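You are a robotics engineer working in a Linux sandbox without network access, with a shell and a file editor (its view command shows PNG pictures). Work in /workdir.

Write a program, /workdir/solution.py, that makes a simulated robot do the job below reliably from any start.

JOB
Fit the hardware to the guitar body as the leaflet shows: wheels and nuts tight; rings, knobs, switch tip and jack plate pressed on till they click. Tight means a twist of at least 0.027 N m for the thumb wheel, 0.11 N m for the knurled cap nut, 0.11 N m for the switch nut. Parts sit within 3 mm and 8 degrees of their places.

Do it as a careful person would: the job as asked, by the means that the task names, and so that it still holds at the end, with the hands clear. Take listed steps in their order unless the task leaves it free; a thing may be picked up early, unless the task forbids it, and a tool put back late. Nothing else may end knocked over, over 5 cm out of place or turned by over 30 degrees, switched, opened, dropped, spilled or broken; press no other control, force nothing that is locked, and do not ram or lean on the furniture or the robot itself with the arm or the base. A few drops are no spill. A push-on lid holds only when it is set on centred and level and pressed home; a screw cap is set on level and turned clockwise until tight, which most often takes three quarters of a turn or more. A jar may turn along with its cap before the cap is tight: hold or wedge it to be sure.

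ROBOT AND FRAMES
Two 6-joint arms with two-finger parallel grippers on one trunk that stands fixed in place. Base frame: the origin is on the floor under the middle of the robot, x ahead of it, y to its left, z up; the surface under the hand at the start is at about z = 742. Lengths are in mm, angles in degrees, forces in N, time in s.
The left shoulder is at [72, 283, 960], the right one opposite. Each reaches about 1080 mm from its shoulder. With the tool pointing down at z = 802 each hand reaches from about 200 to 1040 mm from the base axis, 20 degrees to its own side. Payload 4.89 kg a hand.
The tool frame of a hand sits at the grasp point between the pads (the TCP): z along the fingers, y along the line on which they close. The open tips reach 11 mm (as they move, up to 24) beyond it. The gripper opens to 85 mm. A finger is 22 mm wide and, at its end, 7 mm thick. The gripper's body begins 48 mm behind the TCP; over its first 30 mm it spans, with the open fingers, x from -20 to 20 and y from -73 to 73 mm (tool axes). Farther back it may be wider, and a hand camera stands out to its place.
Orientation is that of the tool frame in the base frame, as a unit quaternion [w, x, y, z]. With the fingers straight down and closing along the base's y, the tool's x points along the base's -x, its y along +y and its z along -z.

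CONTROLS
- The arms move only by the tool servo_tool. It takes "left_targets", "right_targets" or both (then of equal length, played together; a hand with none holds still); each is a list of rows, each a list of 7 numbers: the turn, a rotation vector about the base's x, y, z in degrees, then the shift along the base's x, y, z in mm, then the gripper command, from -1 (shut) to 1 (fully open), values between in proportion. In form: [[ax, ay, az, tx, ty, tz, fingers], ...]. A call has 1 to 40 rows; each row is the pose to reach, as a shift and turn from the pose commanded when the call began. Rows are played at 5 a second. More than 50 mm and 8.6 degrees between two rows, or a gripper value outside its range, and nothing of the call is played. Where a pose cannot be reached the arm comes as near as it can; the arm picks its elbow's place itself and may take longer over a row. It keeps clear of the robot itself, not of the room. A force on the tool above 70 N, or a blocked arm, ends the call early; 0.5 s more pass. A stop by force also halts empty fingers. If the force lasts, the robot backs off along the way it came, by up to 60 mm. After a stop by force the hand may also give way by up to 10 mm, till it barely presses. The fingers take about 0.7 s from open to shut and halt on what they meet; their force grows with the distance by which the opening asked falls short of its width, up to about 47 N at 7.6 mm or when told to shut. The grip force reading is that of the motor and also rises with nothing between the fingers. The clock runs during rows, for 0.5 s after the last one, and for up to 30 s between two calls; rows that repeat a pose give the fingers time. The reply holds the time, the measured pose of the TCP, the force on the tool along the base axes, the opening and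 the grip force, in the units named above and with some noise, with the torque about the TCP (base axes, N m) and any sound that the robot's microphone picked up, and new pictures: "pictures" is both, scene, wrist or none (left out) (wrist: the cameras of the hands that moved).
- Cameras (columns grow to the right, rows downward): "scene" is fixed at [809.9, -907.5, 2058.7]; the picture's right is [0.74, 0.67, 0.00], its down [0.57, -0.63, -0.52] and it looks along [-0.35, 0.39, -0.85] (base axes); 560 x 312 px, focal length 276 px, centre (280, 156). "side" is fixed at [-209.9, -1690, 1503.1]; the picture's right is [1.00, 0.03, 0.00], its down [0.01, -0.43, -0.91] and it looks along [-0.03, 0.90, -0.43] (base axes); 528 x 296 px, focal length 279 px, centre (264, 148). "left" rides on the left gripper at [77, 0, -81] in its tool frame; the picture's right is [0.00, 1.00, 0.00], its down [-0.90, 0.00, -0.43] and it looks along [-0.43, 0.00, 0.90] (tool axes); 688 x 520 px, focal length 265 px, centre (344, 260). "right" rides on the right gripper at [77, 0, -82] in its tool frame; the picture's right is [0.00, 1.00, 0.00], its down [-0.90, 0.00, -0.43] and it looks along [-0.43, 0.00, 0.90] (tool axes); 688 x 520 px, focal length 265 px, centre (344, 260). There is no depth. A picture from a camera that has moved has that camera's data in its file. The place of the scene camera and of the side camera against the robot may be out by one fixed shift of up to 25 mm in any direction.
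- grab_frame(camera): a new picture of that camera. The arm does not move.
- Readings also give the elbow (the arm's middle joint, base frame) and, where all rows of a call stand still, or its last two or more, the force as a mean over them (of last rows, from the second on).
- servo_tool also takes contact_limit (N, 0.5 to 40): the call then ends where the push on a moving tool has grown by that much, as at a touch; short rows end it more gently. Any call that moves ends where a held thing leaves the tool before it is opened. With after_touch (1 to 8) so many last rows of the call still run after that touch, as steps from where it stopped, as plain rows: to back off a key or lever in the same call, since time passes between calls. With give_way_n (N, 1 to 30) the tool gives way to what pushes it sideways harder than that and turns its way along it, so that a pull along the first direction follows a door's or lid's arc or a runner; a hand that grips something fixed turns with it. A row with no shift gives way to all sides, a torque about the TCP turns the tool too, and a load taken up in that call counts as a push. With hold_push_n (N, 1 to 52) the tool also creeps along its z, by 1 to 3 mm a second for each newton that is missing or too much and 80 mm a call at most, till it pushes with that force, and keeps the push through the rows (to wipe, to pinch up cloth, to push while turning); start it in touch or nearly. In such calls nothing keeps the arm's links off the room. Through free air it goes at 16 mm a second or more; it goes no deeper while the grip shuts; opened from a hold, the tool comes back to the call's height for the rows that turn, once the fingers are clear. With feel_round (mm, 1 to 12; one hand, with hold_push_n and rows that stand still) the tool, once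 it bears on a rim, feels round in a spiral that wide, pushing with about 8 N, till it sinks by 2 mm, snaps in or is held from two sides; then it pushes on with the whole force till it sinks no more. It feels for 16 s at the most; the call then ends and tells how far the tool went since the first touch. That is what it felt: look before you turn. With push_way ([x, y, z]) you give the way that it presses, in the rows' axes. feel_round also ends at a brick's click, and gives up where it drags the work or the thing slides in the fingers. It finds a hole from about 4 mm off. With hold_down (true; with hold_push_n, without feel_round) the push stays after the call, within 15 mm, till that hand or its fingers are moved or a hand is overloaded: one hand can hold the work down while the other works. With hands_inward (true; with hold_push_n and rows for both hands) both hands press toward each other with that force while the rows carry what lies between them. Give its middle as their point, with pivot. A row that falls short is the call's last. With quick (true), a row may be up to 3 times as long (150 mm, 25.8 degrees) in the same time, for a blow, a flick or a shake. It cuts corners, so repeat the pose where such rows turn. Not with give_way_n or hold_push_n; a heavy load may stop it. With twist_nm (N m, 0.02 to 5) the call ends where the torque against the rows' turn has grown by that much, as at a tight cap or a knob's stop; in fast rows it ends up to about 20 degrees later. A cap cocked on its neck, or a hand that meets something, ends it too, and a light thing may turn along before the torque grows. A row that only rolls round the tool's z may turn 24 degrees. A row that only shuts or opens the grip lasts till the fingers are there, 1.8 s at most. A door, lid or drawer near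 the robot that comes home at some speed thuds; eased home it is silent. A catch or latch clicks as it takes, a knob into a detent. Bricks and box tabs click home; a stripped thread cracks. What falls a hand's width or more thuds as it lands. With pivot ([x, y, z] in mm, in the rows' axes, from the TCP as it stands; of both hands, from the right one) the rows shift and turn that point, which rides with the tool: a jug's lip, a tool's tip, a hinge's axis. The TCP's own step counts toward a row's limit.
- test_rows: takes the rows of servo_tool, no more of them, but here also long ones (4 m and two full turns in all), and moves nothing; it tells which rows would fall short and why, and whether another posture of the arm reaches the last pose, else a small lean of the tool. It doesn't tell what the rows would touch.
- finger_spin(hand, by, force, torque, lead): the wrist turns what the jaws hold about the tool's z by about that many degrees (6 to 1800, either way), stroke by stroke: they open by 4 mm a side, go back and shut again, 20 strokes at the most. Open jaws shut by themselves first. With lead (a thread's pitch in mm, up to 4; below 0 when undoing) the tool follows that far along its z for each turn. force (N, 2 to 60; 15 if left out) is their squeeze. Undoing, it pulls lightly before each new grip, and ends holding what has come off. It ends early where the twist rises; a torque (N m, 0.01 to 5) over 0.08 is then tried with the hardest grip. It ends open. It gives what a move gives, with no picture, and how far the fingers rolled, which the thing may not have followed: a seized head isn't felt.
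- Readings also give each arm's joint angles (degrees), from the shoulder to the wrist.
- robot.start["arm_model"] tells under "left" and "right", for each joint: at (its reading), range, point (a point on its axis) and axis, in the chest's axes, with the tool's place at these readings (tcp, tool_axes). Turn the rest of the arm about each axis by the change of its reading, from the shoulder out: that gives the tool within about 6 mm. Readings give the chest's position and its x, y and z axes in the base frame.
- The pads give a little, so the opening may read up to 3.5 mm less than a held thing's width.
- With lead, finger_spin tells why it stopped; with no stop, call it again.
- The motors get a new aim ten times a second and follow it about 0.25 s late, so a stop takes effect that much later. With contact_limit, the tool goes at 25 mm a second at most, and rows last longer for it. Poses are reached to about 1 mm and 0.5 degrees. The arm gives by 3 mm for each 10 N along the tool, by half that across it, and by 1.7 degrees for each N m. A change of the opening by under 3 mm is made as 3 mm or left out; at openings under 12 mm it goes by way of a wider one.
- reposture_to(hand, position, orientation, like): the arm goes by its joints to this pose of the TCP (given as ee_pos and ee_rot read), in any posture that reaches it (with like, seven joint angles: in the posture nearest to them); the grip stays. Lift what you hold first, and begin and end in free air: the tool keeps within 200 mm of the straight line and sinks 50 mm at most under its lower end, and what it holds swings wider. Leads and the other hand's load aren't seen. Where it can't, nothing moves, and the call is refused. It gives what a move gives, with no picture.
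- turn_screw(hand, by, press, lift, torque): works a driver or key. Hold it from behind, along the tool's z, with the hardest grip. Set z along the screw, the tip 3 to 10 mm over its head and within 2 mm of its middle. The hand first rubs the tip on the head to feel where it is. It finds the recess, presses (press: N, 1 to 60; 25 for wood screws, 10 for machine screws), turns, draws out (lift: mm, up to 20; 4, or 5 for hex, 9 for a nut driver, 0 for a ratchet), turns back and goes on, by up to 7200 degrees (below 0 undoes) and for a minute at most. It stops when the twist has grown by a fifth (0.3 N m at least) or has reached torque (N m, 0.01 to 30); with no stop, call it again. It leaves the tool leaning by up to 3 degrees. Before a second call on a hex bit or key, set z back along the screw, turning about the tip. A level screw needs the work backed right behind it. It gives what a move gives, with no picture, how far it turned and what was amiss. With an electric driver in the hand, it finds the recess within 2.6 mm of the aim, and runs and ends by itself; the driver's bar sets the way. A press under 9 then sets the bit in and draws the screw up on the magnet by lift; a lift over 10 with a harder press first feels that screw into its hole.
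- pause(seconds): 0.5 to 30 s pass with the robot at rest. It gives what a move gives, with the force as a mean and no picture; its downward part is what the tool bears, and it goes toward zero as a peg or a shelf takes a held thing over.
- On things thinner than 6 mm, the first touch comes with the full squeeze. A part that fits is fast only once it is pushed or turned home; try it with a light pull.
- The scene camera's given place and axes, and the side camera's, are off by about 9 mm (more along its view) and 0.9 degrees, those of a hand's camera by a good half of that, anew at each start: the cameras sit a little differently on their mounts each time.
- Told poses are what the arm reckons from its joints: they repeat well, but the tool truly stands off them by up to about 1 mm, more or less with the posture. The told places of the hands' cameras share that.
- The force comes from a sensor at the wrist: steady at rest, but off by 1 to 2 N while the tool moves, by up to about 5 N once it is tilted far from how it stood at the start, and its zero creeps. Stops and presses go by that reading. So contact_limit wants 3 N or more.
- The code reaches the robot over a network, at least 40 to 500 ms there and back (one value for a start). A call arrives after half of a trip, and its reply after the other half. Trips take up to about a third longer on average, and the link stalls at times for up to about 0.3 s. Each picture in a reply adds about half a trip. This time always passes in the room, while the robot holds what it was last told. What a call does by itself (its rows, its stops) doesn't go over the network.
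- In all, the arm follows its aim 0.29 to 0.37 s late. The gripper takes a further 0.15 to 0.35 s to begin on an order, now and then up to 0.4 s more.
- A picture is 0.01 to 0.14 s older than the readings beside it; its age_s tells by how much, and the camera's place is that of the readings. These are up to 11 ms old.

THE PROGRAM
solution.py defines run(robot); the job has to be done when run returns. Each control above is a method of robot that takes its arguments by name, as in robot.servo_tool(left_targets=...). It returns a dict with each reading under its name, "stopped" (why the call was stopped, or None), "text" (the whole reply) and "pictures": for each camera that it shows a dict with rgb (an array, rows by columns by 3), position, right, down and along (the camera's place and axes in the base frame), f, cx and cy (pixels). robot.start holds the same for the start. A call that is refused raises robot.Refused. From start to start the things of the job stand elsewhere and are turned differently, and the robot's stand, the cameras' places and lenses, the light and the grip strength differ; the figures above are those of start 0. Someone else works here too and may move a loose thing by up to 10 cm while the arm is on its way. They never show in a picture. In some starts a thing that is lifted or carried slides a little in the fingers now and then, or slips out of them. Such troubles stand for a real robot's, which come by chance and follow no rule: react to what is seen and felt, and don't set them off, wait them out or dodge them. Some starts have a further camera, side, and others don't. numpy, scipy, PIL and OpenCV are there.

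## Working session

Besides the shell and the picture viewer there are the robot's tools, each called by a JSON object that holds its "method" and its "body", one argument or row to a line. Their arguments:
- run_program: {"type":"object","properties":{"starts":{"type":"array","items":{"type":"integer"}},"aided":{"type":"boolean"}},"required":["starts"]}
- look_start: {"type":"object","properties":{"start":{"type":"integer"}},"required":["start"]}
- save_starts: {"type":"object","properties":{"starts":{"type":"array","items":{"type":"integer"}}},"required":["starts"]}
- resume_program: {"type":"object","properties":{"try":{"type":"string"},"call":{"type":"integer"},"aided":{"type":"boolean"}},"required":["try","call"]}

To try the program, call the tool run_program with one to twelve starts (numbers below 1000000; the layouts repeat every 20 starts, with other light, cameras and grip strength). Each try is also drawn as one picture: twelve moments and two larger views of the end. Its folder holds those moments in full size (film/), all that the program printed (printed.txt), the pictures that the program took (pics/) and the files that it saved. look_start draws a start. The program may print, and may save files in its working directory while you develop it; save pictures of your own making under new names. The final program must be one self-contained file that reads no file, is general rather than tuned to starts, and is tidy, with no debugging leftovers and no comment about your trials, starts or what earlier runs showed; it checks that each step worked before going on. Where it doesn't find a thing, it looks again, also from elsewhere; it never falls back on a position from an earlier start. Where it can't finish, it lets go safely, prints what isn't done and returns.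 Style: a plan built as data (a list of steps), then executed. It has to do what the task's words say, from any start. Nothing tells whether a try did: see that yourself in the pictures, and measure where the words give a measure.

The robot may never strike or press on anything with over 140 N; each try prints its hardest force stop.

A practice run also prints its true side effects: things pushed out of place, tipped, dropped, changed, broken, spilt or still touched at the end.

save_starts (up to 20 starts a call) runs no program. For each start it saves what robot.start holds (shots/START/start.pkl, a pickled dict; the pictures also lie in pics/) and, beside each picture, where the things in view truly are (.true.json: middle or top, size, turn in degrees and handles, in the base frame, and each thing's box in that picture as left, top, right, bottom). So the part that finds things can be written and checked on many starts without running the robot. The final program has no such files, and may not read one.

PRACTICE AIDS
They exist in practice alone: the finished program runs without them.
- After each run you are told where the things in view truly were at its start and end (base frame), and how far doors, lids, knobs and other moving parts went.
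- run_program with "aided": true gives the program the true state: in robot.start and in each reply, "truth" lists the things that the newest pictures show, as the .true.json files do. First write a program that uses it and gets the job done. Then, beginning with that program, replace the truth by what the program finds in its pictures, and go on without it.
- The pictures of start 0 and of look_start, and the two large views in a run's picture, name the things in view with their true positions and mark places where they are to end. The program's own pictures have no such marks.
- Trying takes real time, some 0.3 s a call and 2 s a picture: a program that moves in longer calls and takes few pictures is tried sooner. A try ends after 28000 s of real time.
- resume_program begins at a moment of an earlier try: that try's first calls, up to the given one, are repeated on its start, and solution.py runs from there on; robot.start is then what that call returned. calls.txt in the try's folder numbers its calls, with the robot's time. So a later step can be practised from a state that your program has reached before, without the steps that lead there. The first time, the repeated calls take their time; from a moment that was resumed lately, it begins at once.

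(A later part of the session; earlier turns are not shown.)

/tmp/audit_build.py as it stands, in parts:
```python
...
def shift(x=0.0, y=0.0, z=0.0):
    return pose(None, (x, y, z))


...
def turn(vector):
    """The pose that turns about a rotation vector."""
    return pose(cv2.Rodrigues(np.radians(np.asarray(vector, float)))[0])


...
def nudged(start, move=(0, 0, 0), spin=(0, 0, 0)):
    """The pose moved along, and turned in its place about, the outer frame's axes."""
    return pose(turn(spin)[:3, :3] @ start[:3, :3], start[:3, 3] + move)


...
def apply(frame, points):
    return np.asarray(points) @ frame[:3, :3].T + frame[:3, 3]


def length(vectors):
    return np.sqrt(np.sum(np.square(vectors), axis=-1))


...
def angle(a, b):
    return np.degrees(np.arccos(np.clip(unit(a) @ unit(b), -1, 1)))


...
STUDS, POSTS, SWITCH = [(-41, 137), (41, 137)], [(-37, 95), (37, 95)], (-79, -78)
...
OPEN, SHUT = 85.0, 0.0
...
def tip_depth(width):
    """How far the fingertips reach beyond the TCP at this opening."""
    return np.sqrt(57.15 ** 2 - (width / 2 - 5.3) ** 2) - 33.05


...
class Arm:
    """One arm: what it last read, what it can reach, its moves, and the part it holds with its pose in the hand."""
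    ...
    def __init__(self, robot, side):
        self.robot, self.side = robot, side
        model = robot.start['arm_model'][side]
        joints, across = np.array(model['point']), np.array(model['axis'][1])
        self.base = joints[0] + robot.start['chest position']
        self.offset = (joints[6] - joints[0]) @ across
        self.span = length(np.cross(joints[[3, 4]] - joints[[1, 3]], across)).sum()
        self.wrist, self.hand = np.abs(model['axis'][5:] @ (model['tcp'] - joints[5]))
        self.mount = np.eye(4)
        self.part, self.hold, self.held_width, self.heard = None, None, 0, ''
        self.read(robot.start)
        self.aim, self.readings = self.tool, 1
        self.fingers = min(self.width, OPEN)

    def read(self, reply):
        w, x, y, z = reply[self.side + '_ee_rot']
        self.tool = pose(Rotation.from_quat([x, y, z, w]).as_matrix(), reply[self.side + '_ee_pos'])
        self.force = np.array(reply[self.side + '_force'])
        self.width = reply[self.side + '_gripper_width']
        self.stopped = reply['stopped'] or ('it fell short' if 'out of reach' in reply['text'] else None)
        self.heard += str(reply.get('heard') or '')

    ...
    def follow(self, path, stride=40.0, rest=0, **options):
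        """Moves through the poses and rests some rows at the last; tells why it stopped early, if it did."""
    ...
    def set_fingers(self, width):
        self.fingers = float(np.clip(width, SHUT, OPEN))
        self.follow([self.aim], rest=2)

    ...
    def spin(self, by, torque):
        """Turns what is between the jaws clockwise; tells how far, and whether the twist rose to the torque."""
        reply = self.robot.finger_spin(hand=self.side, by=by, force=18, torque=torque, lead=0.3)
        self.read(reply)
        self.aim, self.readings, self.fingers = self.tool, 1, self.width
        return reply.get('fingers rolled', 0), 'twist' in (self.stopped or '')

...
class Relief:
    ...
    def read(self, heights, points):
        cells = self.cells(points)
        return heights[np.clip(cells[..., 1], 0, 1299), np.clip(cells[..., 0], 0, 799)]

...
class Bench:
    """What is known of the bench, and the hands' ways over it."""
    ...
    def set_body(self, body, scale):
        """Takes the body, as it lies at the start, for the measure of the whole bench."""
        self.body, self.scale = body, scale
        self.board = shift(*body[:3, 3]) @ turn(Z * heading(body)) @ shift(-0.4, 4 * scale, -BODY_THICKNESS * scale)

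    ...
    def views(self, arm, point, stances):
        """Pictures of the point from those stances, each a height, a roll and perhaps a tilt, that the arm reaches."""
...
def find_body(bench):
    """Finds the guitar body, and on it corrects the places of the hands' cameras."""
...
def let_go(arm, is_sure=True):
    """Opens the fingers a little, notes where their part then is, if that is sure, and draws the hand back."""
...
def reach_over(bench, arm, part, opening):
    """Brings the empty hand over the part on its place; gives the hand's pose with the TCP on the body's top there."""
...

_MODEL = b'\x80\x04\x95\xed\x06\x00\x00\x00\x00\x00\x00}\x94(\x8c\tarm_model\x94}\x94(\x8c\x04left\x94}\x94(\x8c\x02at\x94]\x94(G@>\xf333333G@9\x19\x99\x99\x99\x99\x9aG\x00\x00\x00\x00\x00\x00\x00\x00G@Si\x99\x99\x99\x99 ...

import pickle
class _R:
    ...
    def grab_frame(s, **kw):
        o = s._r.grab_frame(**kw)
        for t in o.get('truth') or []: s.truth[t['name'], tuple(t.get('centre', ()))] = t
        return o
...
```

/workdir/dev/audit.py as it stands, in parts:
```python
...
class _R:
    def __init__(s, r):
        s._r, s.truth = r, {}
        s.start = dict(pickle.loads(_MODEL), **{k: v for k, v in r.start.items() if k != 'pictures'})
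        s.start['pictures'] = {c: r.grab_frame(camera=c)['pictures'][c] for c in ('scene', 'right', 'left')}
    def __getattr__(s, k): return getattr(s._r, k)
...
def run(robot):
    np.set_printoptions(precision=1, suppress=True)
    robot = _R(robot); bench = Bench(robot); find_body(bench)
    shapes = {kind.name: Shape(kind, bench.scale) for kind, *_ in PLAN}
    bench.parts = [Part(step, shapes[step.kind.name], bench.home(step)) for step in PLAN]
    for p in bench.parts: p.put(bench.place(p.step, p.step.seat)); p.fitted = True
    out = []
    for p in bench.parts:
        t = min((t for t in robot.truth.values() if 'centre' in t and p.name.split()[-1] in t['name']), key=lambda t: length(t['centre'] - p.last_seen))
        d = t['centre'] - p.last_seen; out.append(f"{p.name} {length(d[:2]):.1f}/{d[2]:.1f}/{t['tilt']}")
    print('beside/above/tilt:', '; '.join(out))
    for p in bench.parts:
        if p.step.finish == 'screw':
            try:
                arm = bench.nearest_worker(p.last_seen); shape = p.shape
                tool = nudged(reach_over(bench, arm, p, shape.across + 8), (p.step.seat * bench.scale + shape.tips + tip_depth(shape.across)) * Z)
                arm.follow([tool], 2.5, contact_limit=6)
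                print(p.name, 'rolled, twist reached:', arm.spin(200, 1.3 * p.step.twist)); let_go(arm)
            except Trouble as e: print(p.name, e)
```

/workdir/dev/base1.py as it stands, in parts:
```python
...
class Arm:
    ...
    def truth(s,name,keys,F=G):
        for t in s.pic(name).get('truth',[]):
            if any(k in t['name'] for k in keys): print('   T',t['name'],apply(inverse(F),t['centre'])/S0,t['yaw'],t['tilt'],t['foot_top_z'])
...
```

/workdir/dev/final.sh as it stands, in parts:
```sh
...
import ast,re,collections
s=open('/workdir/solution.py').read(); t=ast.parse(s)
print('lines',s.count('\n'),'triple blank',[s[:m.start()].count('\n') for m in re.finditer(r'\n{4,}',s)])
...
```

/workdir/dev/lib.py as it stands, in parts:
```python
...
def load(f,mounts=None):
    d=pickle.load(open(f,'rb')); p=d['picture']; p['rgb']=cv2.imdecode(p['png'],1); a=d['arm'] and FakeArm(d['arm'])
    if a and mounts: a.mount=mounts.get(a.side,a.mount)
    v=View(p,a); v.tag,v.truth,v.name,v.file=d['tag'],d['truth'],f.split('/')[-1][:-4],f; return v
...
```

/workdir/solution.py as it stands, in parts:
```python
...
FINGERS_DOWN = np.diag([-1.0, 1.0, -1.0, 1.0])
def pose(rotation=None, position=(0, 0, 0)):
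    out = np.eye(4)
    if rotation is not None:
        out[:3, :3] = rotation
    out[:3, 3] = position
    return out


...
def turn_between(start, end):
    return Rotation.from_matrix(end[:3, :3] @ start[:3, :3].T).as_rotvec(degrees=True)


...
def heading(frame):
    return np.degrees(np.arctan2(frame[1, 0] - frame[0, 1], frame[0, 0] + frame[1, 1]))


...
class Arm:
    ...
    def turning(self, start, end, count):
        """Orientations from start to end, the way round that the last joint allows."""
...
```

View /tmp/a.png

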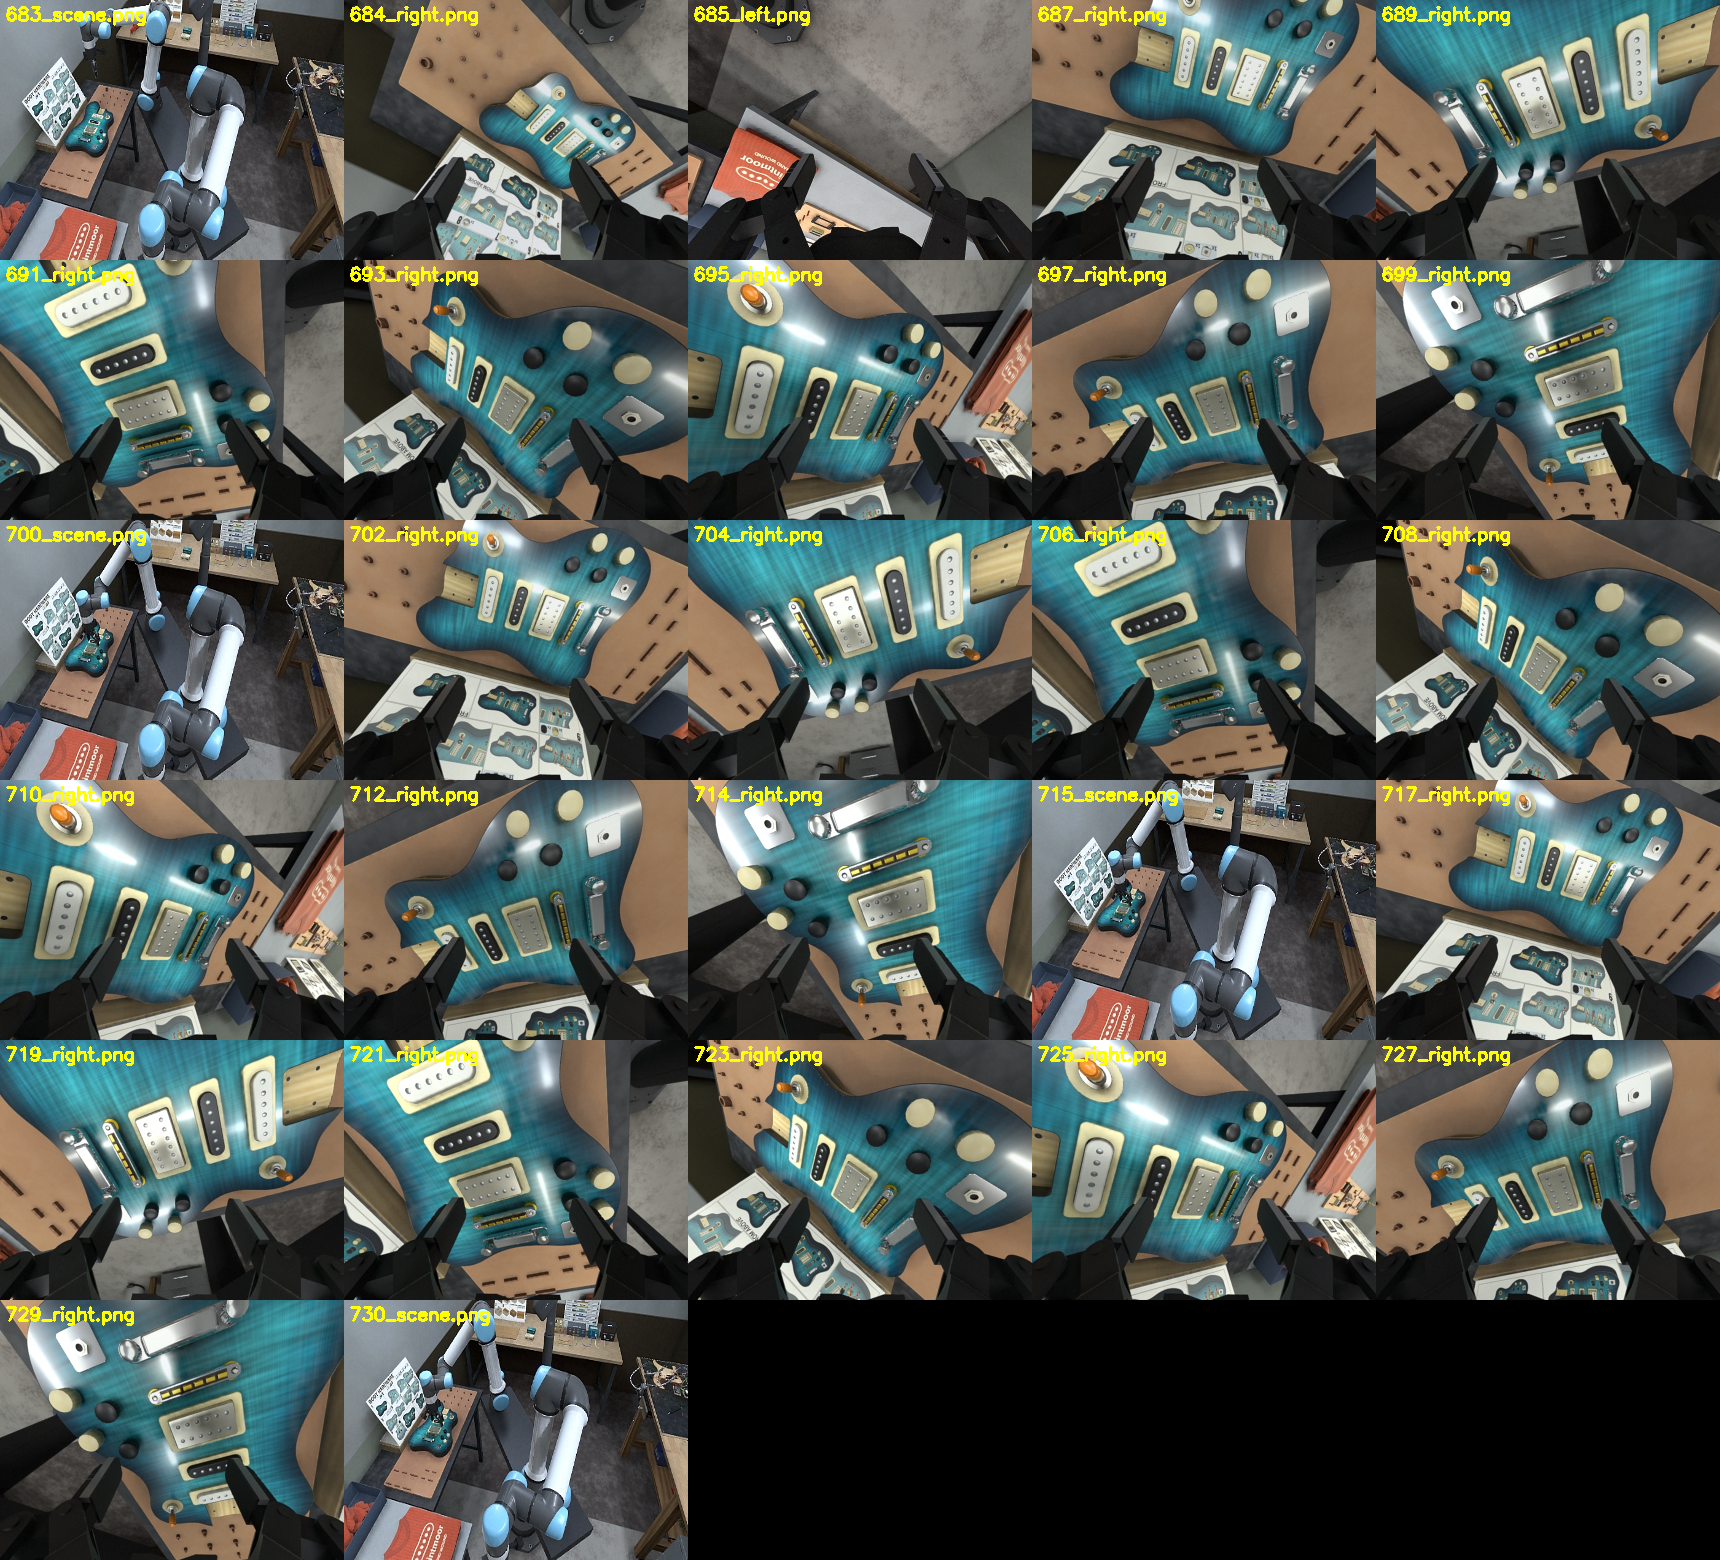

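```bash
cd /workdir; python3 - <<'E'
import pickle,json
d=json.load(open('shots/1107/pics/000_scene.true.json'))
print([t for t in d['things'] if 'guitar' in t['name'] and 'bridge' not in t['name']])
s=open('dev/audit.py').read()
s=s.replace("bench = Bench(robot); find_body(bench)\n","""bench = Bench(robot)
    global follow_body
    follow_body = lambda *a: None
    def from_truth():
        def at(name): return np.mean([t['centre'] for t in robot.truth.values() if t['name'] == name], axis=0)
        pairs = [('white pickup', (0, -66)), ('black pickup', (0, -12)), ('wide silver pickup', (0, 48)), ('wide pickup ring', (0, 48)), ('guitar bridge', (0, 95)), ('tailpiece', (0, 137)), ('switch washer', SWITCH), ('jack plate', (-86, 157))]
        pairs = [(at(n), p) for n, p in pairs if any(t['name'] == n for t in robot.truth.values())]
        k, o = np.polyfit([complex(*p) for _, p in pairs], [complex(*c[:2]) for c, _ in pairs], 1)
        top = np.mean([at('wide pickup ring')[2] - 2.5 * abs(k), at('white pickup')[2] + 3 * abs(k), at('tailpiece')[2] - 9.65 * abs(k), at('guitar bridge')[2] - 12.95 * abs(k)])
        bench.set_body(shift(o.real, o.imag, top) @ turn(Z * np.degrees(np.angle(k))), abs(k))
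    from_truth(); bench.workers = bench.arms[:1]
    bench.views(bench.arms[0], apply(bench.body, (-30, 40, 0)), [(150, -45), (150, 45)]); from_truth()
""")
open('dev/audit.py','w').write(s)
d=pickle.load(open('/workdir/shots/1107/start.pkl','rb'))
open('/workdir/solution.py','w').write(open('/workdir/dev/final_026.py').read()+'\n_MODEL = '+repr(pickle.dumps({k:d[k] for k in ('arm_model','chest position')}))+s)
E
python3 -m py_compile solution.py && cp solution.py /tmp/audit_build.py && echo ok
```

```text
[]
ok
```

{"method": "resume_program", "body": {
  "try": "026_start1107",
  "call": 626,
  "aided": true
}}

```text
start 1107: the program crashed; ended at 2156 s after 3 calls; force stops 0; side effects: none; picture: runs/029_start1107/film.png
truly, at the start (base frame, mm): white pickup middle [856.0, -361.0, 766.0], turned -158.0 degrees; black pickup middle [674.0, -55.0, 771.0], turned 39.0 degrees; wide silver pickup middle [773.0, -300.0, 771.0], turned -46.0 degrees; guitar bridge middle [691.0, -166.0, 770.0], turned -39.0 degrees; tailpiece middle [650.0, -134.0, 771.0], turned -39.0 degrees; switch washer middle [218.0, -665.0, 765.0], turned -129.0 degrees; narrow pickup ring middle [886.0, -241.0, 767.0], turned -39.0 degrees; narrow pickup ring middle [839.0, -204.0, 767.0], turned -39.0 degrees; wide pickup ring middle [785.0, -161.0, 767.0], turned -39.0 degrees; thumb wheel middle [299.0, -564.0, 767.0], turned -129.0 degrees; knurled cap nut middle [349.0, -605.0, 772.0], turned -129.0 degrees; thumb wheel middle [258.0, -615.0, 767.0], turned -129.0 degrees; knurled cap nut middle [309.0, -655.0, 772.0], turned -129.0 degrees; black knob middle [400.0, -645.0, 772.0], turned -129.0 degrees; black knob middle [359.0, -695.0, 772.0], turned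 -129.0 degrees; cream knob middle [410.0, -735.0, 772.0], turned -129.0 degrees
truly, at the end (base frame, mm): white pickup middle [504.0, -500.0, 797.0], turned -128.0 degrees; black pickup middle [536.0, -459.0, 797.0], turned 52.0 degrees; wide silver pickup middle [573.0, -411.0, 797.0], turned -128.0 degrees; guitar bridge middle [602.0, -375.0, 813.0], turned -128.0 degrees; tailpiece middle [628.0, -342.0, 809.0], turned -129.0 degrees; switch washer middle [434.0, -462.0, 800.0], turned -91.0 degrees; narrow pickup ring middle [503.0, -500.0, 802.0], turned -128.0 degrees; narrow pickup ring middle [536.0, -458.0, 802.0], turned -128.0 degrees; wide pickup ring middle [573.0, -412.0, 802.0], turned -128.0 degrees; thumb wheel middle [631.0, -398.0, 804.0], turned -124.0 degrees; thumb wheel middle [574.0, -352.0, 804.0], turned -95.0 degrees; knurled cap nut middle [596.0, -317.0, 817.0], turned -44.0 degrees; black knob middle [536.0, -319.0, 811.0], turned -98.0 degrees; black knob middle [506.0, -356.0, 811.0], turned -99.0 degrees; cream knob middle [524.0, -279.0, 811.0], turned -98.0 degrees; cream knob middle [493.0, -315.0, 811.0], turned -69.0 degrees
Traceback (most recent call last):
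  File "solution.py", line 1880, in run
    from_truth(); bench.workers = bench.arms[:1]
    ~~~~~~~~~~^^
  File "solution.py", line 1877, in from_truth
    k, o = np.polyfit([complex(*p) for _, p in pairs], [complex(*c[:2]) for c, _ in pairs], 1)
           ~~~~~~~~~~^^^^^^^^^^^^^^^^^^^^^^^^^^^^^^^^^^^^^^^^^^^^^^^^^^^^^^^^^^^^^^^^^^^^^^^^^
TypeError: expected non-empty vector for x
```

```bash
cd /workdir; cp dev/final_026.py solution.py
```

```text
(no output)
```

```bash
cd /workdir; sed -i "s/{c: r.grab_frame(camera=c)/{c: s.grab_frame(camera=c)/" dev/audit.py /tmp/audit_build.py; cp /tmp/audit_build.py solution.py; python3 -m py_compile solution.py && echo ok
```

```text
ok
```

{"method": "resume_program", "body": {
  "try": "026_start1107",
  "call": 626,
  "aided": true
}}

```text
start 1107: the program crashed; ended at 2162 s after 7 calls; force stops 0; side effects: none; picture: runs/030_start1107/film.png
truly, at the start (base frame, mm): white pickup middle [856.0, -361.0, 766.0], turned -158.0 degrees; black pickup middle [674.0, -55.0, 771.0], turned 39.0 degrees; wide silver pickup middle [773.0, -300.0, 771.0], turned -46.0 degrees; guitar bridge middle [691.0, -166.0, 770.0], turned -39.0 degrees; tailpiece middle [650.0, -134.0, 771.0], turned -39.0 degrees; switch washer middle [218.0, -665.0, 765.0], turned -129.0 degrees; narrow pickup ring middle [886.0, -241.0, 767.0], turned -39.0 degrees; narrow pickup ring middle [839.0, -204.0, 767.0], turned -39.0 degrees; wide pickup ring middle [785.0, -161.0, 767.0], turned -39.0 degrees; thumb wheel middle [299.0, -564.0, 767.0], turned -129.0 degrees; knurled cap nut middle [349.0, -605.0, 772.0], turned -129.0 degrees; thumb wheel middle [258.0, -615.0, 767.0], turned -129.0 degrees; knurled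 cap nut middle [309.0, -655.0, 772.0], turned -129.0 degrees; black knob middle [400.0, -645.0, 772.0], turned -129.0 degrees; black knob middle [359.0, -695.0, 772.0], turned -129.0 degrees; cream knob middle [410.0, -735.0, 772.0], turned -129.0 degrees
truly, at the end (base frame, mm): white pickup middle [504.0, -500.0, 797.0], turned -128.0 degrees; black pickup middle [536.0, -459.0, 797.0], turned 52.0 degrees; wide silver pickup middle [573.0, -411.0, 797.0], turned -128.0 degrees; guitar bridge middle [602.0, -375.0, 813.0], turned -128.0 degrees; tailpiece middle [628.0, -342.0, 809.0], turned -129.0 degrees; switch washer middle [434.0, -462.0, 800.0], turned -91.0 degrees; narrow pickup ring middle [503.0, -500.0, 802.0], turned -128.0 degrees; narrow pickup ring middle [536.0, -458.0, 802.0], turned -128.0 degrees; wide pickup ring middle [573.0, -412.0, 802.0], turned -128.0 degrees; thumb wheel middle [631.0, -398.0, 804.0], turned -124.0 degrees; knurled cap nut middle [660.0, -368.0, 817.0], turned -75.0 degrees; thumb wheel middle [574.0, -352.0, 804.0], turned -95.0 degrees; knurled cap nut middle [596.0, -317.0, 817.0], turned -44.0 degrees; black knob middle [536.0, -319.0, 811.0], turned -98.0 degrees; black knob middle [506.0, -356.0, 811.0], turned -99.0 degrees; cream knob middle [524.0, -279.0, 811.0], turned -98.0 degrees
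Traceback (most recent call last):
  File "solution.py", line 1887, in run
    t = min((t for t in robot.truth.values() if 'centre' in t and p.name.split()[-1] in t['name']), key=lambda t: length(t['centre'] - p.last_seen))
ValueError: min() iterable argument is empty
```

```bash
cd /workdir; cp dev/final_026.py solution.py
```

```text
(no output)
```

```bash
cd /workdir; python3 - <<'E'
for f in ('dev/audit.py','/tmp/audit_build.py'):
    s=open(f).read()
    s=s.replace("    out = []\n    for p in bench.parts:\n","""    out = []
    for spot in ((-100, -190, 0), (-110, 270, 0)): bench.views(bench.arms[0], apply(bench.body, spot), [(50, 0), (50, 60)])
    for p in bench.parts:
""")
    s=s.replace("key=lambda t: length(t['centre'] - p.last_seen))\n","key=lambda t: length(t['centre'] - p.last_seen), default=None)\n        if not t or length(t['centre'] - p.last_seen) > 30: out.append(p.name + ' unlisted'); continue\n")
    open(f,'w').write(s)
E
cp /tmp/audit_build.py solution.py; python3 -m py_compile solution.py && echo ok
```

```text
ok
```

{"method": "resume_program", "body": {
  "try": "026_start1107",
  "call": 626,
  "aided": true
}}

```text
start 1107: the program ran to its end; ended at 2289 s after 46 calls; force stops 0; side effects: none; picture: runs/031_start1107/film.png
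truly, at the start (base frame, mm): white pickup middle [856.0, -361.0, 766.0], turned -158.0 degrees; black pickup middle [674.0, -55.0, 771.0], turned 39.0 degrees; wide silver pickup middle [773.0, -300.0, 771.0], turned -46.0 degrees; guitar bridge middle [691.0, -166.0, 770.0], turned -39.0 degrees; tailpiece middle [650.0, -134.0, 771.0], turned -39.0 degrees; switch washer middle [218.0, -665.0, 765.0], turned -129.0 degrees; narrow pickup ring middle [886.0, -241.0, 767.0], turned -39.0 degrees; narrow pickup ring middle [839.0, -204.0, 767.0], turned -39.0 degrees; wide pickup ring middle [785.0, -161.0, 767.0], turned -39.0 degrees; thumb wheel middle [299.0, -564.0, 767.0], turned -129.0 degrees; knurled cap nut middle [349.0, -605.0, 772.0], turned -129.0 degrees; thumb wheel middle [258.0, -615.0, 767.0], turned -129.0 degrees; knurled cap nut middle [309.0, -655.0, 772.0], turned -129.0 degrees; black knob middle [400.0, -645.0, 772.0], turned -129.0 degrees; black knob middle [359.0, -695.0, 772.0], turned -129.0 degrees; cream knob middle [410.0, -735.0, 772.0], turned -129.0 degrees
truly, at the end (base frame, mm): white pickup middle [504.0, -500.0, 797.0], turned -128.0 degrees; black pickup middle [536.0, -459.0, 797.0], turned 52.0 degrees; wide silver pickup middle [573.0, -411.0, 797.0], turned -128.0 degrees; guitar bridge middle [602.0, -375.0, 813.0], turned -128.0 degrees; tailpiece middle [628.0, -342.0, 809.0], turned -129.0 degrees; switch washer middle [434.0, -462.0, 800.0], turned -91.0 degrees; narrow pickup ring middle [503.0, -500.0, 802.0], turned -128.0 degrees; narrow pickup ring middle [536.0, -458.0, 802.0], turned -128.0 degrees; wide pickup ring middle [573.0, -412.0, 802.0], turned -128.0 degrees; thumb wheel middle [573.0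, -352.0, 804.0], turned -95.0 degrees; knurled cap nut middle [596.0, -317.0, 817.0], turned -36.0 degrees; black knob middle [535.0, -319.0, 811.0], turned -98.0 degrees; black knob middle [506.0, -356.0, 811.0], turned -99.0 degrees; cream knob middle [524.0, -279.0, 811.0], turned -98.0 degrees; cream knob middle [493.0, -315.0, 811.0], turned -69.0 degrees; switch nut middle [434.0, -461.0, 803.0], turned -30.0 degrees
beside/above/tilt: tailpiece 0.3/-0.3/0; thumb wheel 0.5/-0.4/0; thumb wheel 1.0/-0.4/0; bridge 0.2/0.4/0; cap nut 0.9/0.4/0; cap nut 0.4/0.4/0; silver pickup 0.6/0.2/0; black pickup 0.7/0.2/0; white pickup 0.9/0.2/0; wide ring 0.4/-0.2/0; narrow ring 0.7/-0.2/0; narrow ring 0.8/-0.2/0; jack plate 1.4/0.4/0; switch washer 0.4/-0.6/0; switch nut 0.8/-1.2/0; switch tip 0.8/0.4/0; cream knob 0.9/1.1/0; cream knob 0.9/1.1/0; black knob 1.1/1.1/0; black knob 0.4/1.1/0
thumb wheel rolled, twist reached: (0.0, True)
thumb wheel rolled, twist reached: (1.0, True)
cap nut rolled, twist reached: (0.0, True)
cap nut rolled, twist reached: (0.0, True)
switch nut rolled, twist reached: (0.0, True)
```

```bash
cd /workdir; cp dev/final_026.py solution.py
```

```text
(no output)
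```

```bash
cd /workdir; python3 - <<'E'
s=open('/tmp/audit_build.py').read()
s=s[:s.index("    out = []\n    for spot in")]
s+='''    arm = bench.arms[0]
    _read = Arm.read
    def read(self, reply): _read(self, reply); self.mz = reply[self.side + '_moment'][2]
    Arm.read = read
    def yaw(p):
        ts = [t for t in robot._r.grab_frame(camera='right').get('truth') or [] if 'centre' in t and p.name in t['name'] and length(t['centre'] - p.last_seen) < 9]
        return ts[0]['yaw'] if ts else None
    for p in (bench.parts[5], bench.parts[4], bench.parts[14]):
        shape = p.shape
        tool = nudged(reach_over(bench, arm, p, shape.across + 8), (p.step.seat * bench.scale + shape.tips + tip_depth(shape.across)) * Z)
        out = [p.name, 'yaw', yaw(p)]
        arm.follow([tool], 2.5, rest=3, contact_limit=6); zero = arm.mz
        arm.set_fingers(SHUT); arm.follow([arm.aim], rest=5); out += ['gripped', (round(arm.mz - zero, 3), yaw(p))]
        for k in range(10):
            arm.follow([nudged(arm.aim, spin=-3 * Z)], rest=4); out.append((round(arm.mz - zero, 3), yaw(p)))
            if abs(arm.mz - zero) > 0.2: break
        arm.set_fingers(shape.across + 8); out += ['open', yaw(p)]
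        for k in range(2): out += ['spin', arm.spin(200, 1.3 * p.step.twist), yaw(p)]
        print(*out); let_go(arm)
'''
open('solution.py','w').write(s); open('/tmp/audit2.py','w').write(s)
E
python3 -m py_compile solution.py && echo ok
```

```text
ok
```

{"method": "resume_program", "body": {
  "try": "026_start1107",
  "call": 626,
  "aided": true
}}

```text
start 1107: the program ran to its end; ended at 2335 s after 100 calls; force stops 0; side effects: none; picture: runs/032_start1107/film.png
truly, at the start (base frame, mm): white pickup middle [856.0, -361.0, 766.0], turned -158.0 degrees; black pickup middle [674.0, -55.0, 771.0], turned 39.0 degrees; wide silver pickup middle [773.0, -300.0, 771.0], turned -46.0 degrees; guitar bridge middle [691.0, -166.0, 770.0], turned -39.0 degrees; tailpiece middle [650.0, -134.0, 771.0], turned -39.0 degrees; switch washer middle [218.0, -665.0, 765.0], turned -129.0 degrees; narrow pickup ring middle [886.0, -241.0, 767.0], turned -39.0 degrees; narrow pickup ring middle [839.0, -204.0, 767.0], turned -39.0 degrees; wide pickup ring middle [785.0, -161.0, 767.0], turned -39.0 degrees; thumb wheel middle [299.0, -564.0, 767.0], turned -129.0 degrees; knurled cap nut middle [349.0, -605.0, 772.0], turned -129.0 degrees; thumb wheel middle [258.0, -615.0, 767.0], turned -129.0 degrees; knurled cap nut middle [309.0, -655.0, 772.0], turned -129.0 degrees; black knob middle [400.0, -645.0, 772.0], turned -129.0 degrees; black knob middle [359.0, -695.0, 772.0], turned -129.0 degrees; cream knob middle [410.0, -735.0, 772.0], turned -129.0 degrees
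truly, at the end (base frame, mm): white pickup middle [503.0, -500.0, 797.0], turned -128.0 degrees; black pickup middle [536.0, -459.0, 797.0], turned 52.0 degrees; wide silver pickup middle [573.0, -411.0, 797.0], turned -128.0 degrees; guitar bridge middle [602.0, -374.0, 813.0], turned -128.0 degrees; tailpiece middle [628.0, -342.0, 809.0], turned -129.0 degrees; switch washer middle [434.0, -462.0, 800.0], turned -92.0 degrees; narrow pickup ring middle [503.0, -500.0, 802.0], turned -128.0 degrees; narrow pickup ring middle [536.0, -458.0, 802.0], turned -128.0 degrees; wide pickup ring middle [573.0, -412.0, 802.0], turned -128.0 degrees; thumb wheel middle [631.0, -398.0, 804.0], turned -124.0 degrees; cream knob middle [523.0, -279.0, 811.0], turned -98.0 degrees; cream knob middle [492.0, -315.0, 811.0], turned -69.0 degrees; switch nut middle [434.0, -461.0, 803.0], turned -50.0 degrees; switch tip middle [434.0, -461.0, 822.0], turned -69.0 degrees; jack plate middle [573.0, -274.0, 795.0], turned 52.0 degrees; guitar body middle [543.0, -449.0, 790.0], turned -128.0 degrees
cap nut yaw -44.0 gripped (0.01, -44.0) (0.1, -44.0) (0.06, -44.0) (0.02, -44.0) (-0.01, -44.0) (0.02, -44.0) (0.12, -44.0) (0.2, -44.0) (0.28, -46.0) open -46.0 spin (0.0, True) -49.0 spin (0.0, True) -50.0
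cap nut yaw -75.0 gripped (-0.02, -75.0) (0.09, -75.0) (-0.06, -75.0) (0.03, -75.0) (0.11, -75.0) (0.17, -75.0) (0.24, -77.0) open -77.0 spin (0.0, True) -80.0 spin (0.0, True) -80.0
switch nut yaw None gripped (0.02, -34.0) (0.09, -34.0) (0.06, -34.0) (0.01, -34.0) (0.0, -34.0) (0.15, -35.0) (0.15, -37.0) (0.16, -39.0) (0.18, -42.0) (0.15, -44.0) (0.21, -46.0) open -46.0 spin (0.0, True) -50.0 spin (0.0, True) -50.0
```

```bash
cd /workdir; cp dev/final_026.py solution.py
```

```text
(no output)
```

```bash
cd /workdir; python3 - <<'E'
s=open('/tmp/audit2.py').read()
s=s[:s.index("    for p in (bench.parts[5], bench.parts[4]")]
open('/tmp/audit_base.py','w').write(s)
s+='''    def mz():
        v = []
        for _ in range(4): arm.read(robot.pause(seconds=0.5)); v.append(arm.mz)
        return np.mean(v)
    def roll(by): arm.follow([nudged(arm.aim, spin=by * Z)], rest=2)
    def home(tool): arm.follow([pose(f[:3, :3], tool[:3, 3]) for f in arm.turning(arm.aim, tool, 1)], 2.5, rest=1)
    for p, repeats in ((bench.parts[14], 8), (bench.parts[5], 5)):
        shape = p.shape; opening = shape.across + 8
        tool = nudged(reach_over(bench, arm, p, opening), (p.step.seat * bench.scale + shape.tips + tip_depth(shape.across)) * Z)
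        arm.follow([tool], 2.5, rest=3, contact_limit=6)
        def undo(by):
            home(nudged(tool, spin=-by * Z)); arm.set_fingers(SHUT); roll(by); arm.set_fingers(opening); home(tool)
        undo(70); zero = mz(); arm.set_fingers(SHUT); out = []
        for k in range(22):
            roll(-6); out.append((yaw(p), round(float(mz() - zero), 3)))
            if out[-1][1] > 0.26: break
        arm.set_fingers(opening); print(p.name, 'curve', *out)
        for k in range(repeats):
            undo(90 + 7 * k); out = [yaw(p)]; n = 0
            while n < 3 and len(out) < 12:
                home(tool); r = arm.spin(150 if n else 600, 1.6 * p.step.twist); n += r[1]; out += [r, yaw(p)]
            print('  ', *out)
        let_go(arm)
'''
open('solution.py','w').write(s); open('/tmp/audit3.py','w').write(s)
E
python3 -m py_compile solution.py && echo ok
```

```text
ok
```

{"method": "resume_program", "body": {
  "try": "026_start1107",
  "call": 626,
  "aided": true
}}

```text
start 1107: the program ran to its end; ended at 3275 s after 498 calls; force stops 1, the hardest at 86 N; side effects: none; picture: runs/033_start1107/film.png
truly, at the start (base frame, mm): white pickup middle [856.0, -361.0, 766.0], turned -158.0 degrees; black pickup middle [674.0, -55.0, 771.0], turned 39.0 degrees; wide silver pickup middle [773.0, -300.0, 771.0], turned -46.0 degrees; guitar bridge middle [691.0, -166.0, 770.0], turned -39.0 degrees; tailpiece middle [650.0, -134.0, 771.0], turned -39.0 degrees; switch washer middle [218.0, -665.0, 765.0], turned -129.0 degrees; narrow pickup ring middle [886.0, -241.0, 767.0], turned -39.0 degrees; narrow pickup ring middle [839.0, -204.0, 767.0], turned -39.0 degrees; wide pickup ring middle [785.0, -161.0, 767.0], turned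 -39.0 degrees; thumb wheel middle [299.0, -564.0, 767.0], turned -129.0 degrees; knurled cap nut middle [349.0, -605.0, 772.0], turned -129.0 degrees; thumb wheel middle [258.0, -615.0, 767.0], turned -129.0 degrees; knurled cap nut middle [309.0, -655.0, 772.0], turned -129.0 degrees; black knob middle [400.0, -645.0, 772.0], turned -129.0 degrees; black knob middle [359.0, -695.0, 772.0], turned -129.0 degrees; cream knob middle [410.0, -735.0, 772.0], turned -129.0 degrees
truly, at the end (base frame, mm): white pickup middle [503.0, -500.0, 797.0], turned -128.0 degrees; black pickup middle [536.0, -459.0, 797.0], turned 52.0 degrees; wide silver pickup middle [573.0, -411.0, 797.0], turned -128.0 degrees; guitar bridge middle [602.0, -375.0, 813.0], turned -128.0 degrees; tailpiece middle [627.0, -342.0, 809.0], turned -129.0 degrees; narrow pickup ring middle [502.0, -501.0, 802.0], turned -128.0 degrees; narrow pickup ring middle [536.0, -458.0, 802.0], turned -128.0 degrees; wide pickup ring middle [573.0, -412.0, 802.0], turned -128.0 degrees; thumb wheel middle [630.0, -398.0, 804.0], turned -124.0 degrees; knurled cap nut middle [659.0, -368.0, 817.0], turned -74.0 degrees; thumb wheel middle [573.0, -352.0, 804.0], turned -95.0 degrees; knurled cap nut middle [595.0, -317.0, 817.0], turned -49.0 degrees; black knob middle [535.0, -319.0, 811.0], turned -98.0 degrees; black knob middle [505.0, -356.0, 811.0], turned -99.0 degrees; cream knob middle [523.0, -279.0, 811.0], turned -98.0 degrees; cream knob middle [492.0, -315.0, 811.0], turned -69.0 degrees
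switch nut curve (30.0, 0.02) (24.0, 0.033) (18.0, 0.028) (12.0, 0.023) (6.0, 0.023) (0.0, 0.03) (-6.0, 0.025) (-12.0, 0.028) (-18.0, 0.043) (-24.0, -0.025) (-30.0, 0.07) (-34.0, 0.043) (-35.0, -0.042) (-34.0, -0.062) (-37.0, 0.11) (-42.0, 0.108) (-46.0, 0.158) (-49.0, 0.148) (-50.0, 0.15) (-50.0, 0.15) (-50.0, 0.05) (-50.0, -0.1)
   -50.0 (0.0, True) -50.0 (0.0, True) -50.0 (0.0, True) -51.0
   47.0 (79.0, True) -39.0 (0.0, True) -32.0 (0.0, True) -33.0
   71.0 (116.0, True) -44.0 (0.0, True) -44.0 (0.0, True) -44.0
   52.0 (79.0, True) -44.0 (0.0, True) -44.0 (0.0, True) -44.0
   51.0 (79.0, True) -46.0 (0.0, True) -46.0 (0.0, True) -46.0
   80.0 (103.0, True) None (0.0, True) -42.0 (0.0, True) -42.0
   87.0 (127.0, True) -44.0 (0.0, True) -44.0 (0.0, True) -44.0
   88.0 (127.0, True) None (0.0, True) -44.0 (0.0, True) -44.0
cap nut curve (5.0, 0.028) (-1.0, 0.012) (-7.0, 0.02) (-13.0, 0.015) (-19.0, 0.01) (-25.0, 0.018) (-31.0, 0.035) (-37.0, 0.05) (-43.0, 0.055) (-46.0, 0.128) (-49.0, 0.163) (-50.0, 0.06) (-50.0, 0.073) (-50.0, -0.042) (-50.0, -0.07) (-50.0, 0.088) (-50.0, 0.153) (-50.0, 0.138) (-51.0, 0.08) (-51.0, -0.015) (-51.0, -0.037) (-50.0, 0.06)
   40.0 (80.0, True) -46.0 (0.0, True) -46.0 (14.0, True) -41.0
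   48.0 (81.0, True) -51.0 (0.0, True) -51.0 (0.0, True) -51.0
   43.0 (80.0, True) -48.0 (0.0, True) -48.0 (0.0, True) -48.0
   45.0 (80.0, True) -50.0 (0.0, True) -50.0 (0.0, True) -50.0
   44.0 (81.0, True) -49.0 (0.0, True) -49.0 (0.0, True) -49.0
```

```bash
cd /workdir; cp dev/final_026.py solution.py
```

```text
(no output)
```

```bash
cd /workdir
python3 - <<'E'
s=open('/tmp/audit_base.py').read()
s+='''    log = open('log.txt', 'w')
    def read(self, reply):
        _read(self, reply); self.mz = reply[self.side + '_moment'][2]
        print(reply['time_s'], self.tool[:3, 3], round(heading(self.tool @ FINGERS_DOWN), 1), self.force, reply[self.side + '_moment'], self.width, reply[self.side + '_grip_force'], reply['stopped'], reply.get('heard'), file=log, flush=True)
    Arm.read = read
    def roll(by, **kw):
        a = arm.tool; st = arm.follow([nudged(arm.aim, spin=by * Z)], **kw)
        return round(turn_between(a, arm.tool)[2]), (st or '-')[:22], arm.mz
    def home(tool): arm.follow([pose(f[:3, :3], tool[:3, 3]) for f in arm.turning(arm.aim, tool, 1)], 2.5, rest=1)
    for p in (bench.parts[14], bench.parts[5], bench.parts[1]):
        shape = p.shape; opening = shape.across + 8
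        tool = nudged(reach_over(bench, arm, p, opening), (p.step.seat * bench.scale + shape.tips + tip_depth(shape.across)) * Z)
        arm.follow([tool], 2.5, rest=3, contact_limit=6); print(p.name, yaw(p), shape.across); print(p.name, file=log)
        def undo(by): arm.set_fingers(SHUT); r = roll(by); arm.set_fingers(opening); return r[:2]
        if p.name == 'thumb wheel':
            for grip in (shape.across - 2, shape.across - 2, SHUT):
                home(nudged(tool, spin=15 * Z)); arm.set_fingers(grip); r = roll(-30); arm.set_fingers(opening); print('  ', round(grip), r, yaw(p), arm.heard)
        else:
            for k, (grip, twist) in enumerate([(shape.across - 3, None)] * 2 + [(shape.across - 3, .3)] + [('spin', .3)] * 3 + [(SHUT, .3), (SHUT, .4), (SHUT, .55), (SHUT, None)]):
                out = ['undo', undo(32), yaw(p)]; home(nudged(tool, spin=11 * (k % 3) * Z))
                if grip == 'spin': out += [grip, twist, arm.spin(150, twist)]
                else:
                    arm.set_fingers(grip); out += [round(grip), twist, roll(-60, **({'twist_nm': twist} if twist else {}))]; arm.set_fingers(opening)
                print('  ', *out, '->', yaw(p), arm.heard)
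        let_go(arm)
'''
open('solution.py','w').write(s); open('/tmp/audit4.py','w').write(s)
E
python3 -m py_compile solution.py && echo ok; grep -h -B3 -A1 -i "force.*70\|above 70\|70 N" runs/02[0-5]*/log.txt | cut -c1-250 | head -50
```

```text
ok
  . 807.0 r [681.1  18.8 829.2] [-0.1 -0.1 13.4] F [ 0.4  0.3 -0.5] M [-0.03  0.03  0.01] w 22.9 0.0 fingers rolled: 600.0 strokes: 5
807s cpu41 spin 600.0 False 8.006 [-0.02 -0.1  -0.45] None 
  . 810.2 r [680.7  18.5 828.9] [ 0.1  0.  86.8] F [0.1 1.2 1.8] M [-0.09  0.08  0.02] w 22.9 0.7 
  . 816.6 r [679.   18.3 829.1] [-0.2  0.1 -6.8] F [-2.2  0.2  0.1] M [-0.19  0.13  0.05] w 14.3 46.8 stopped: the force on the tool passed its limit at 70 N (the readings are from after the stop); the commanded pose is now the measured one fingers r
817s cpu41 spin 80.0 False -0.594 [ 0.6   1.97 -0.35] the force on the tool passed its limit at 70 N (the readings are from after the stop); the commanded pose is now the measured one 
  . 818.5 r [679.9  18.5 829.4] [-0.2  0.  -6.5] F [ 0.5  0.5 -0.8] M [-0.06  0.04  0.03] w 22.9 0.1 
--
2316s cpu88 press top 12 [-0.16 -0.06 -2.73] 
  . 2317.8 r [583.1  38.2 828.8] [ 0.  -0.3  2.1] F [-4.5 -1.4 21.6] M [-0.06  0.13  0.02] w 13.7 1.2 
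2318s cpu88 press top 22 [-0.16  0.04 -2.23] 
  . 2319.4 r [583.9  37.7 829.2] [-0.1 -0.3  2.1] F [-0.1  0.5  0.7] M [-0.07  0.02  0.01] w 12.8 1.8 heard: snap stopped in row 6 (right hand): the force on the tool passed its limit at 70 N (the readings are from after the stop); the commanded pose
2319s cpu88 press top 32 [-0.94 -0.49 -2.63] snap
--
541s cpu45 down 16.128 16.6 7.2 6.2
  . 543.4 l [666.3  62.8 827.2] [0.  0.1 0.2] F [-1.1  2.1  6.5] M [ 0.01 -0.03  0.03] w 11.1 50.6 
543s cpu45 pushed 8.09
  . 544.4 l [665.4  64.1 827. ] [0.5 0.5 0.6] F [-0.8  2.9 -1.4] M [-0.01  0.03 -0.02] w 11.1 50.2 stopped in row 2 (left hand): the force on the tool passed its limit at 70 N (the readings are from after the stop); the commanded pose is now the meas
  . 545.9 l [665.7  63.2 826.8] [-0.1  0.3  0.6] F [0.3 0.7 0. ] M [-0.11  0.06  0.  ] w 18.0 0.2 
--
  . 1611.2 l [663.6 261.4 777. ] [  0.   -0.3 -88.9] F [-1.2 -0.3  0.4] M [ 0.02 -0.11  0.01] w 60.9 0.0 
  . 1614.2 l [663.6 261.3 777.1] [  0.   -0.3 -88.9] F [-1.  -0.4  0.2] M [ 0.03 -0.09  0.02] w 46.4 46.8 
1614s cpu93 took wide ring 46.4 46.266 1.445 True [ 0.04  0.3  -0.16] bite 3.424 lean 0 off 0
  . 1615.6 l [663.3 261.3 780.6] [  0.   -0.3 -88.9] F [-1.1 -0.4  0.5] M [ 0.02 -0.12  0.02] w 46.4 0.0 stopped in row 4 (left hand): the force on the tool passed its limit at 70 N (the readings are from after the stop); the commanded pose is now th
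  . 1617.4 l [663.8 261.5 778.1] [ -0.4   0.3 -88.9] F [-0.6 -1.   1.6] M [0.09 0.02 0.01] w 0.0 38.5 stopped in row 2 (left hand): the force on the tool passed its limit at 70 N (the readings are from after the stop); the commanded pose is now the m
1617s cpu93 TROUBLE the wide ring slipped out of the hand
```

{"method": "resume_program", "body": {
  "try": "026_start1107",
  "call": 626,
  "aided": true
}}

```text
start 1107: the program ran to its end; ended at 2538 s after 208 calls; force stops 0; side effects: none; picture: runs/034_start1107/film.png
truly, at the start (base frame, mm): white pickup middle [856.0, -361.0, 766.0], turned -158.0 degrees; black pickup middle [674.0, -55.0, 771.0], turned 39.0 degrees; wide silver pickup middle [773.0, -300.0, 771.0], turned -46.0 degrees; guitar bridge middle [691.0, -166.0, 770.0], turned -39.0 degrees; tailpiece middle [650.0, -134.0, 771.0], turned -39.0 degrees; switch washer middle [218.0, -665.0, 765.0], turned -129.0 degrees; narrow pickup ring middle [886.0, -241.0, 767.0], turned -39.0 degrees; narrow pickup ring middle [839.0, -204.0, 767.0], turned -39.0 degrees; wide pickup ring middle [785.0, -161.0, 767.0], turned -39.0 degrees; thumb wheel middle [299.0, -564.0, 767.0], turned -129.0 degrees; knurled cap nut middle [349.0, -605.0, 772.0], turned -129.0 degrees; thumb wheel middle [258.0, -615.0, 767.0], turned -129.0 degrees; knurled cap nut middle [309.0, -655.0, 772.0], turned -129.0 degrees; black knob middle [400.0, -645.0, 772.0], turned -129.0 degrees; black knob middle [359.0, -695.0, 772.0], turned -129.0 degrees; cream knob middle [410.0, -735.0, 772.0], turned -129.0 degrees
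truly, at the end (base frame, mm): white pickup middle [504.0, -500.0, 797.0], turned -128.0 degrees; black pickup middle [536.0, -459.0, 797.0], turned 52.0 degrees; wide silver pickup middle [573.0, -411.0, 797.0], turned -128.0 degrees; guitar bridge middle [602.0, -374.0, 813.0], turned -128.0 degrees; tailpiece middle [628.0, -342.0, 809.0], turned -129.0 degrees; switch washer middle [434.0, -462.0, 800.0], turned -90.0 degrees; narrow pickup ring middle [503.0, -500.0, 802.0], turned -128.0 degrees; narrow pickup ring middle [536.0, -458.0, 802.0], turned -128.0 degrees; wide pickup ring middle [573.0, -412.0, 802.0], turned -128.0 degrees; thumb wheel middle [631.0, -398.0, 804.0], turned -128.0 degrees; knurled cap nut middle [660.0, -367.0, 817.0], turned -74.0 degrees; knurled cap nut middle [596.0, -317.0, 817.0], turned -50.0 degrees; black knob middle [535.0, -319.0, 811.0], turned -98.0 degrees; cream knob middle [523.0, -279.0, 811.0], turned -98.0 degrees; cream knob middle [492.0, -315.0, 811.0], turned -69.0 degrees; switch nut middle [434.0, -461.0, 803.0], turned -50.0 degrees
switch nut -34.0 18.567823272574444
   undo (32, '-') -2.0 16 None (-60, '-', 0.2) -> -34.0 
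   undo (32, '-') -10.0 16 None (-60, '-', 0.11) -> -35.0 
   undo (32, '-') -3.0 16 0.3 (-60, '-', 0.1) -> -34.0 
   undo (32, '-') -2.0 spin 0.3 (38.0, True) -> -44.0 
   undo (32, '-') -12.0 spin 0.3 (27.0, True) -> -46.0 
   undo (32, '-') -23.0 spin 0.3 (17.0, True) -> -44.0 
   undo (32, '-') -22.0 0 0.3 (-23, 'stopped in row 5 (righ', -0.27) -> -45.0 
   undo (32, '-') -13.0 0 0.4 (-42, 'stopped in row 7 (righ', -0.1) -> -49.0 
   undo (32, '-') -21.0 0 0.55 (-60, '-', 0.43) -> -49.0 
   undo (32, '-') -29.0 0 None (-60, '-', 0.15) -> -50.0 
cap nut -44.0 15.092562232253023
   undo (32, '-') -29.0 12 None (-60, '-', 0.19) -> -39.0 
   undo (32, '-') -15.0 12 None (-60, '-', 0.15) -> -39.0 
   undo (32, '-') -7.0 12 0.3 (-60, '-', 0.1) -> -39.0 
   undo (32, '-') -6.0 spin 0.3 (38.0, True) -> -49.0 
   undo (32, '-') -20.0 spin 0.3 (18.0, True) -> -49.0 
   undo (32, '-') -20.0 spin 0.3 (40.0, True) -> -50.0 
   undo (32, '-') -24.0 0 0.3 (-25, 'stopped in row 5 (righ', -0.14) -> -50.0 
   undo (32, '-') -21.0 0 0.4 (-60, '-', 0.17) -> -49.0 
   undo (32, '-') -46.0 0 0.55 (-59, '-', 0.32) -> -51.0 
   undo (32, '-') -35.0 0 None (-60, '-', 0.21) -> -50.0 
thumb wheel -124.0 16.482666648381592
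   14 (-30, '-', 0.13) -128.0 
   14 (-30, '-', 0.1) -128.0 
   0 (-30, '-', 0.31) -128.0
```

```bash
cd /workdir; cp dev/final_026.py solution.py
```

```text
(no output)
```

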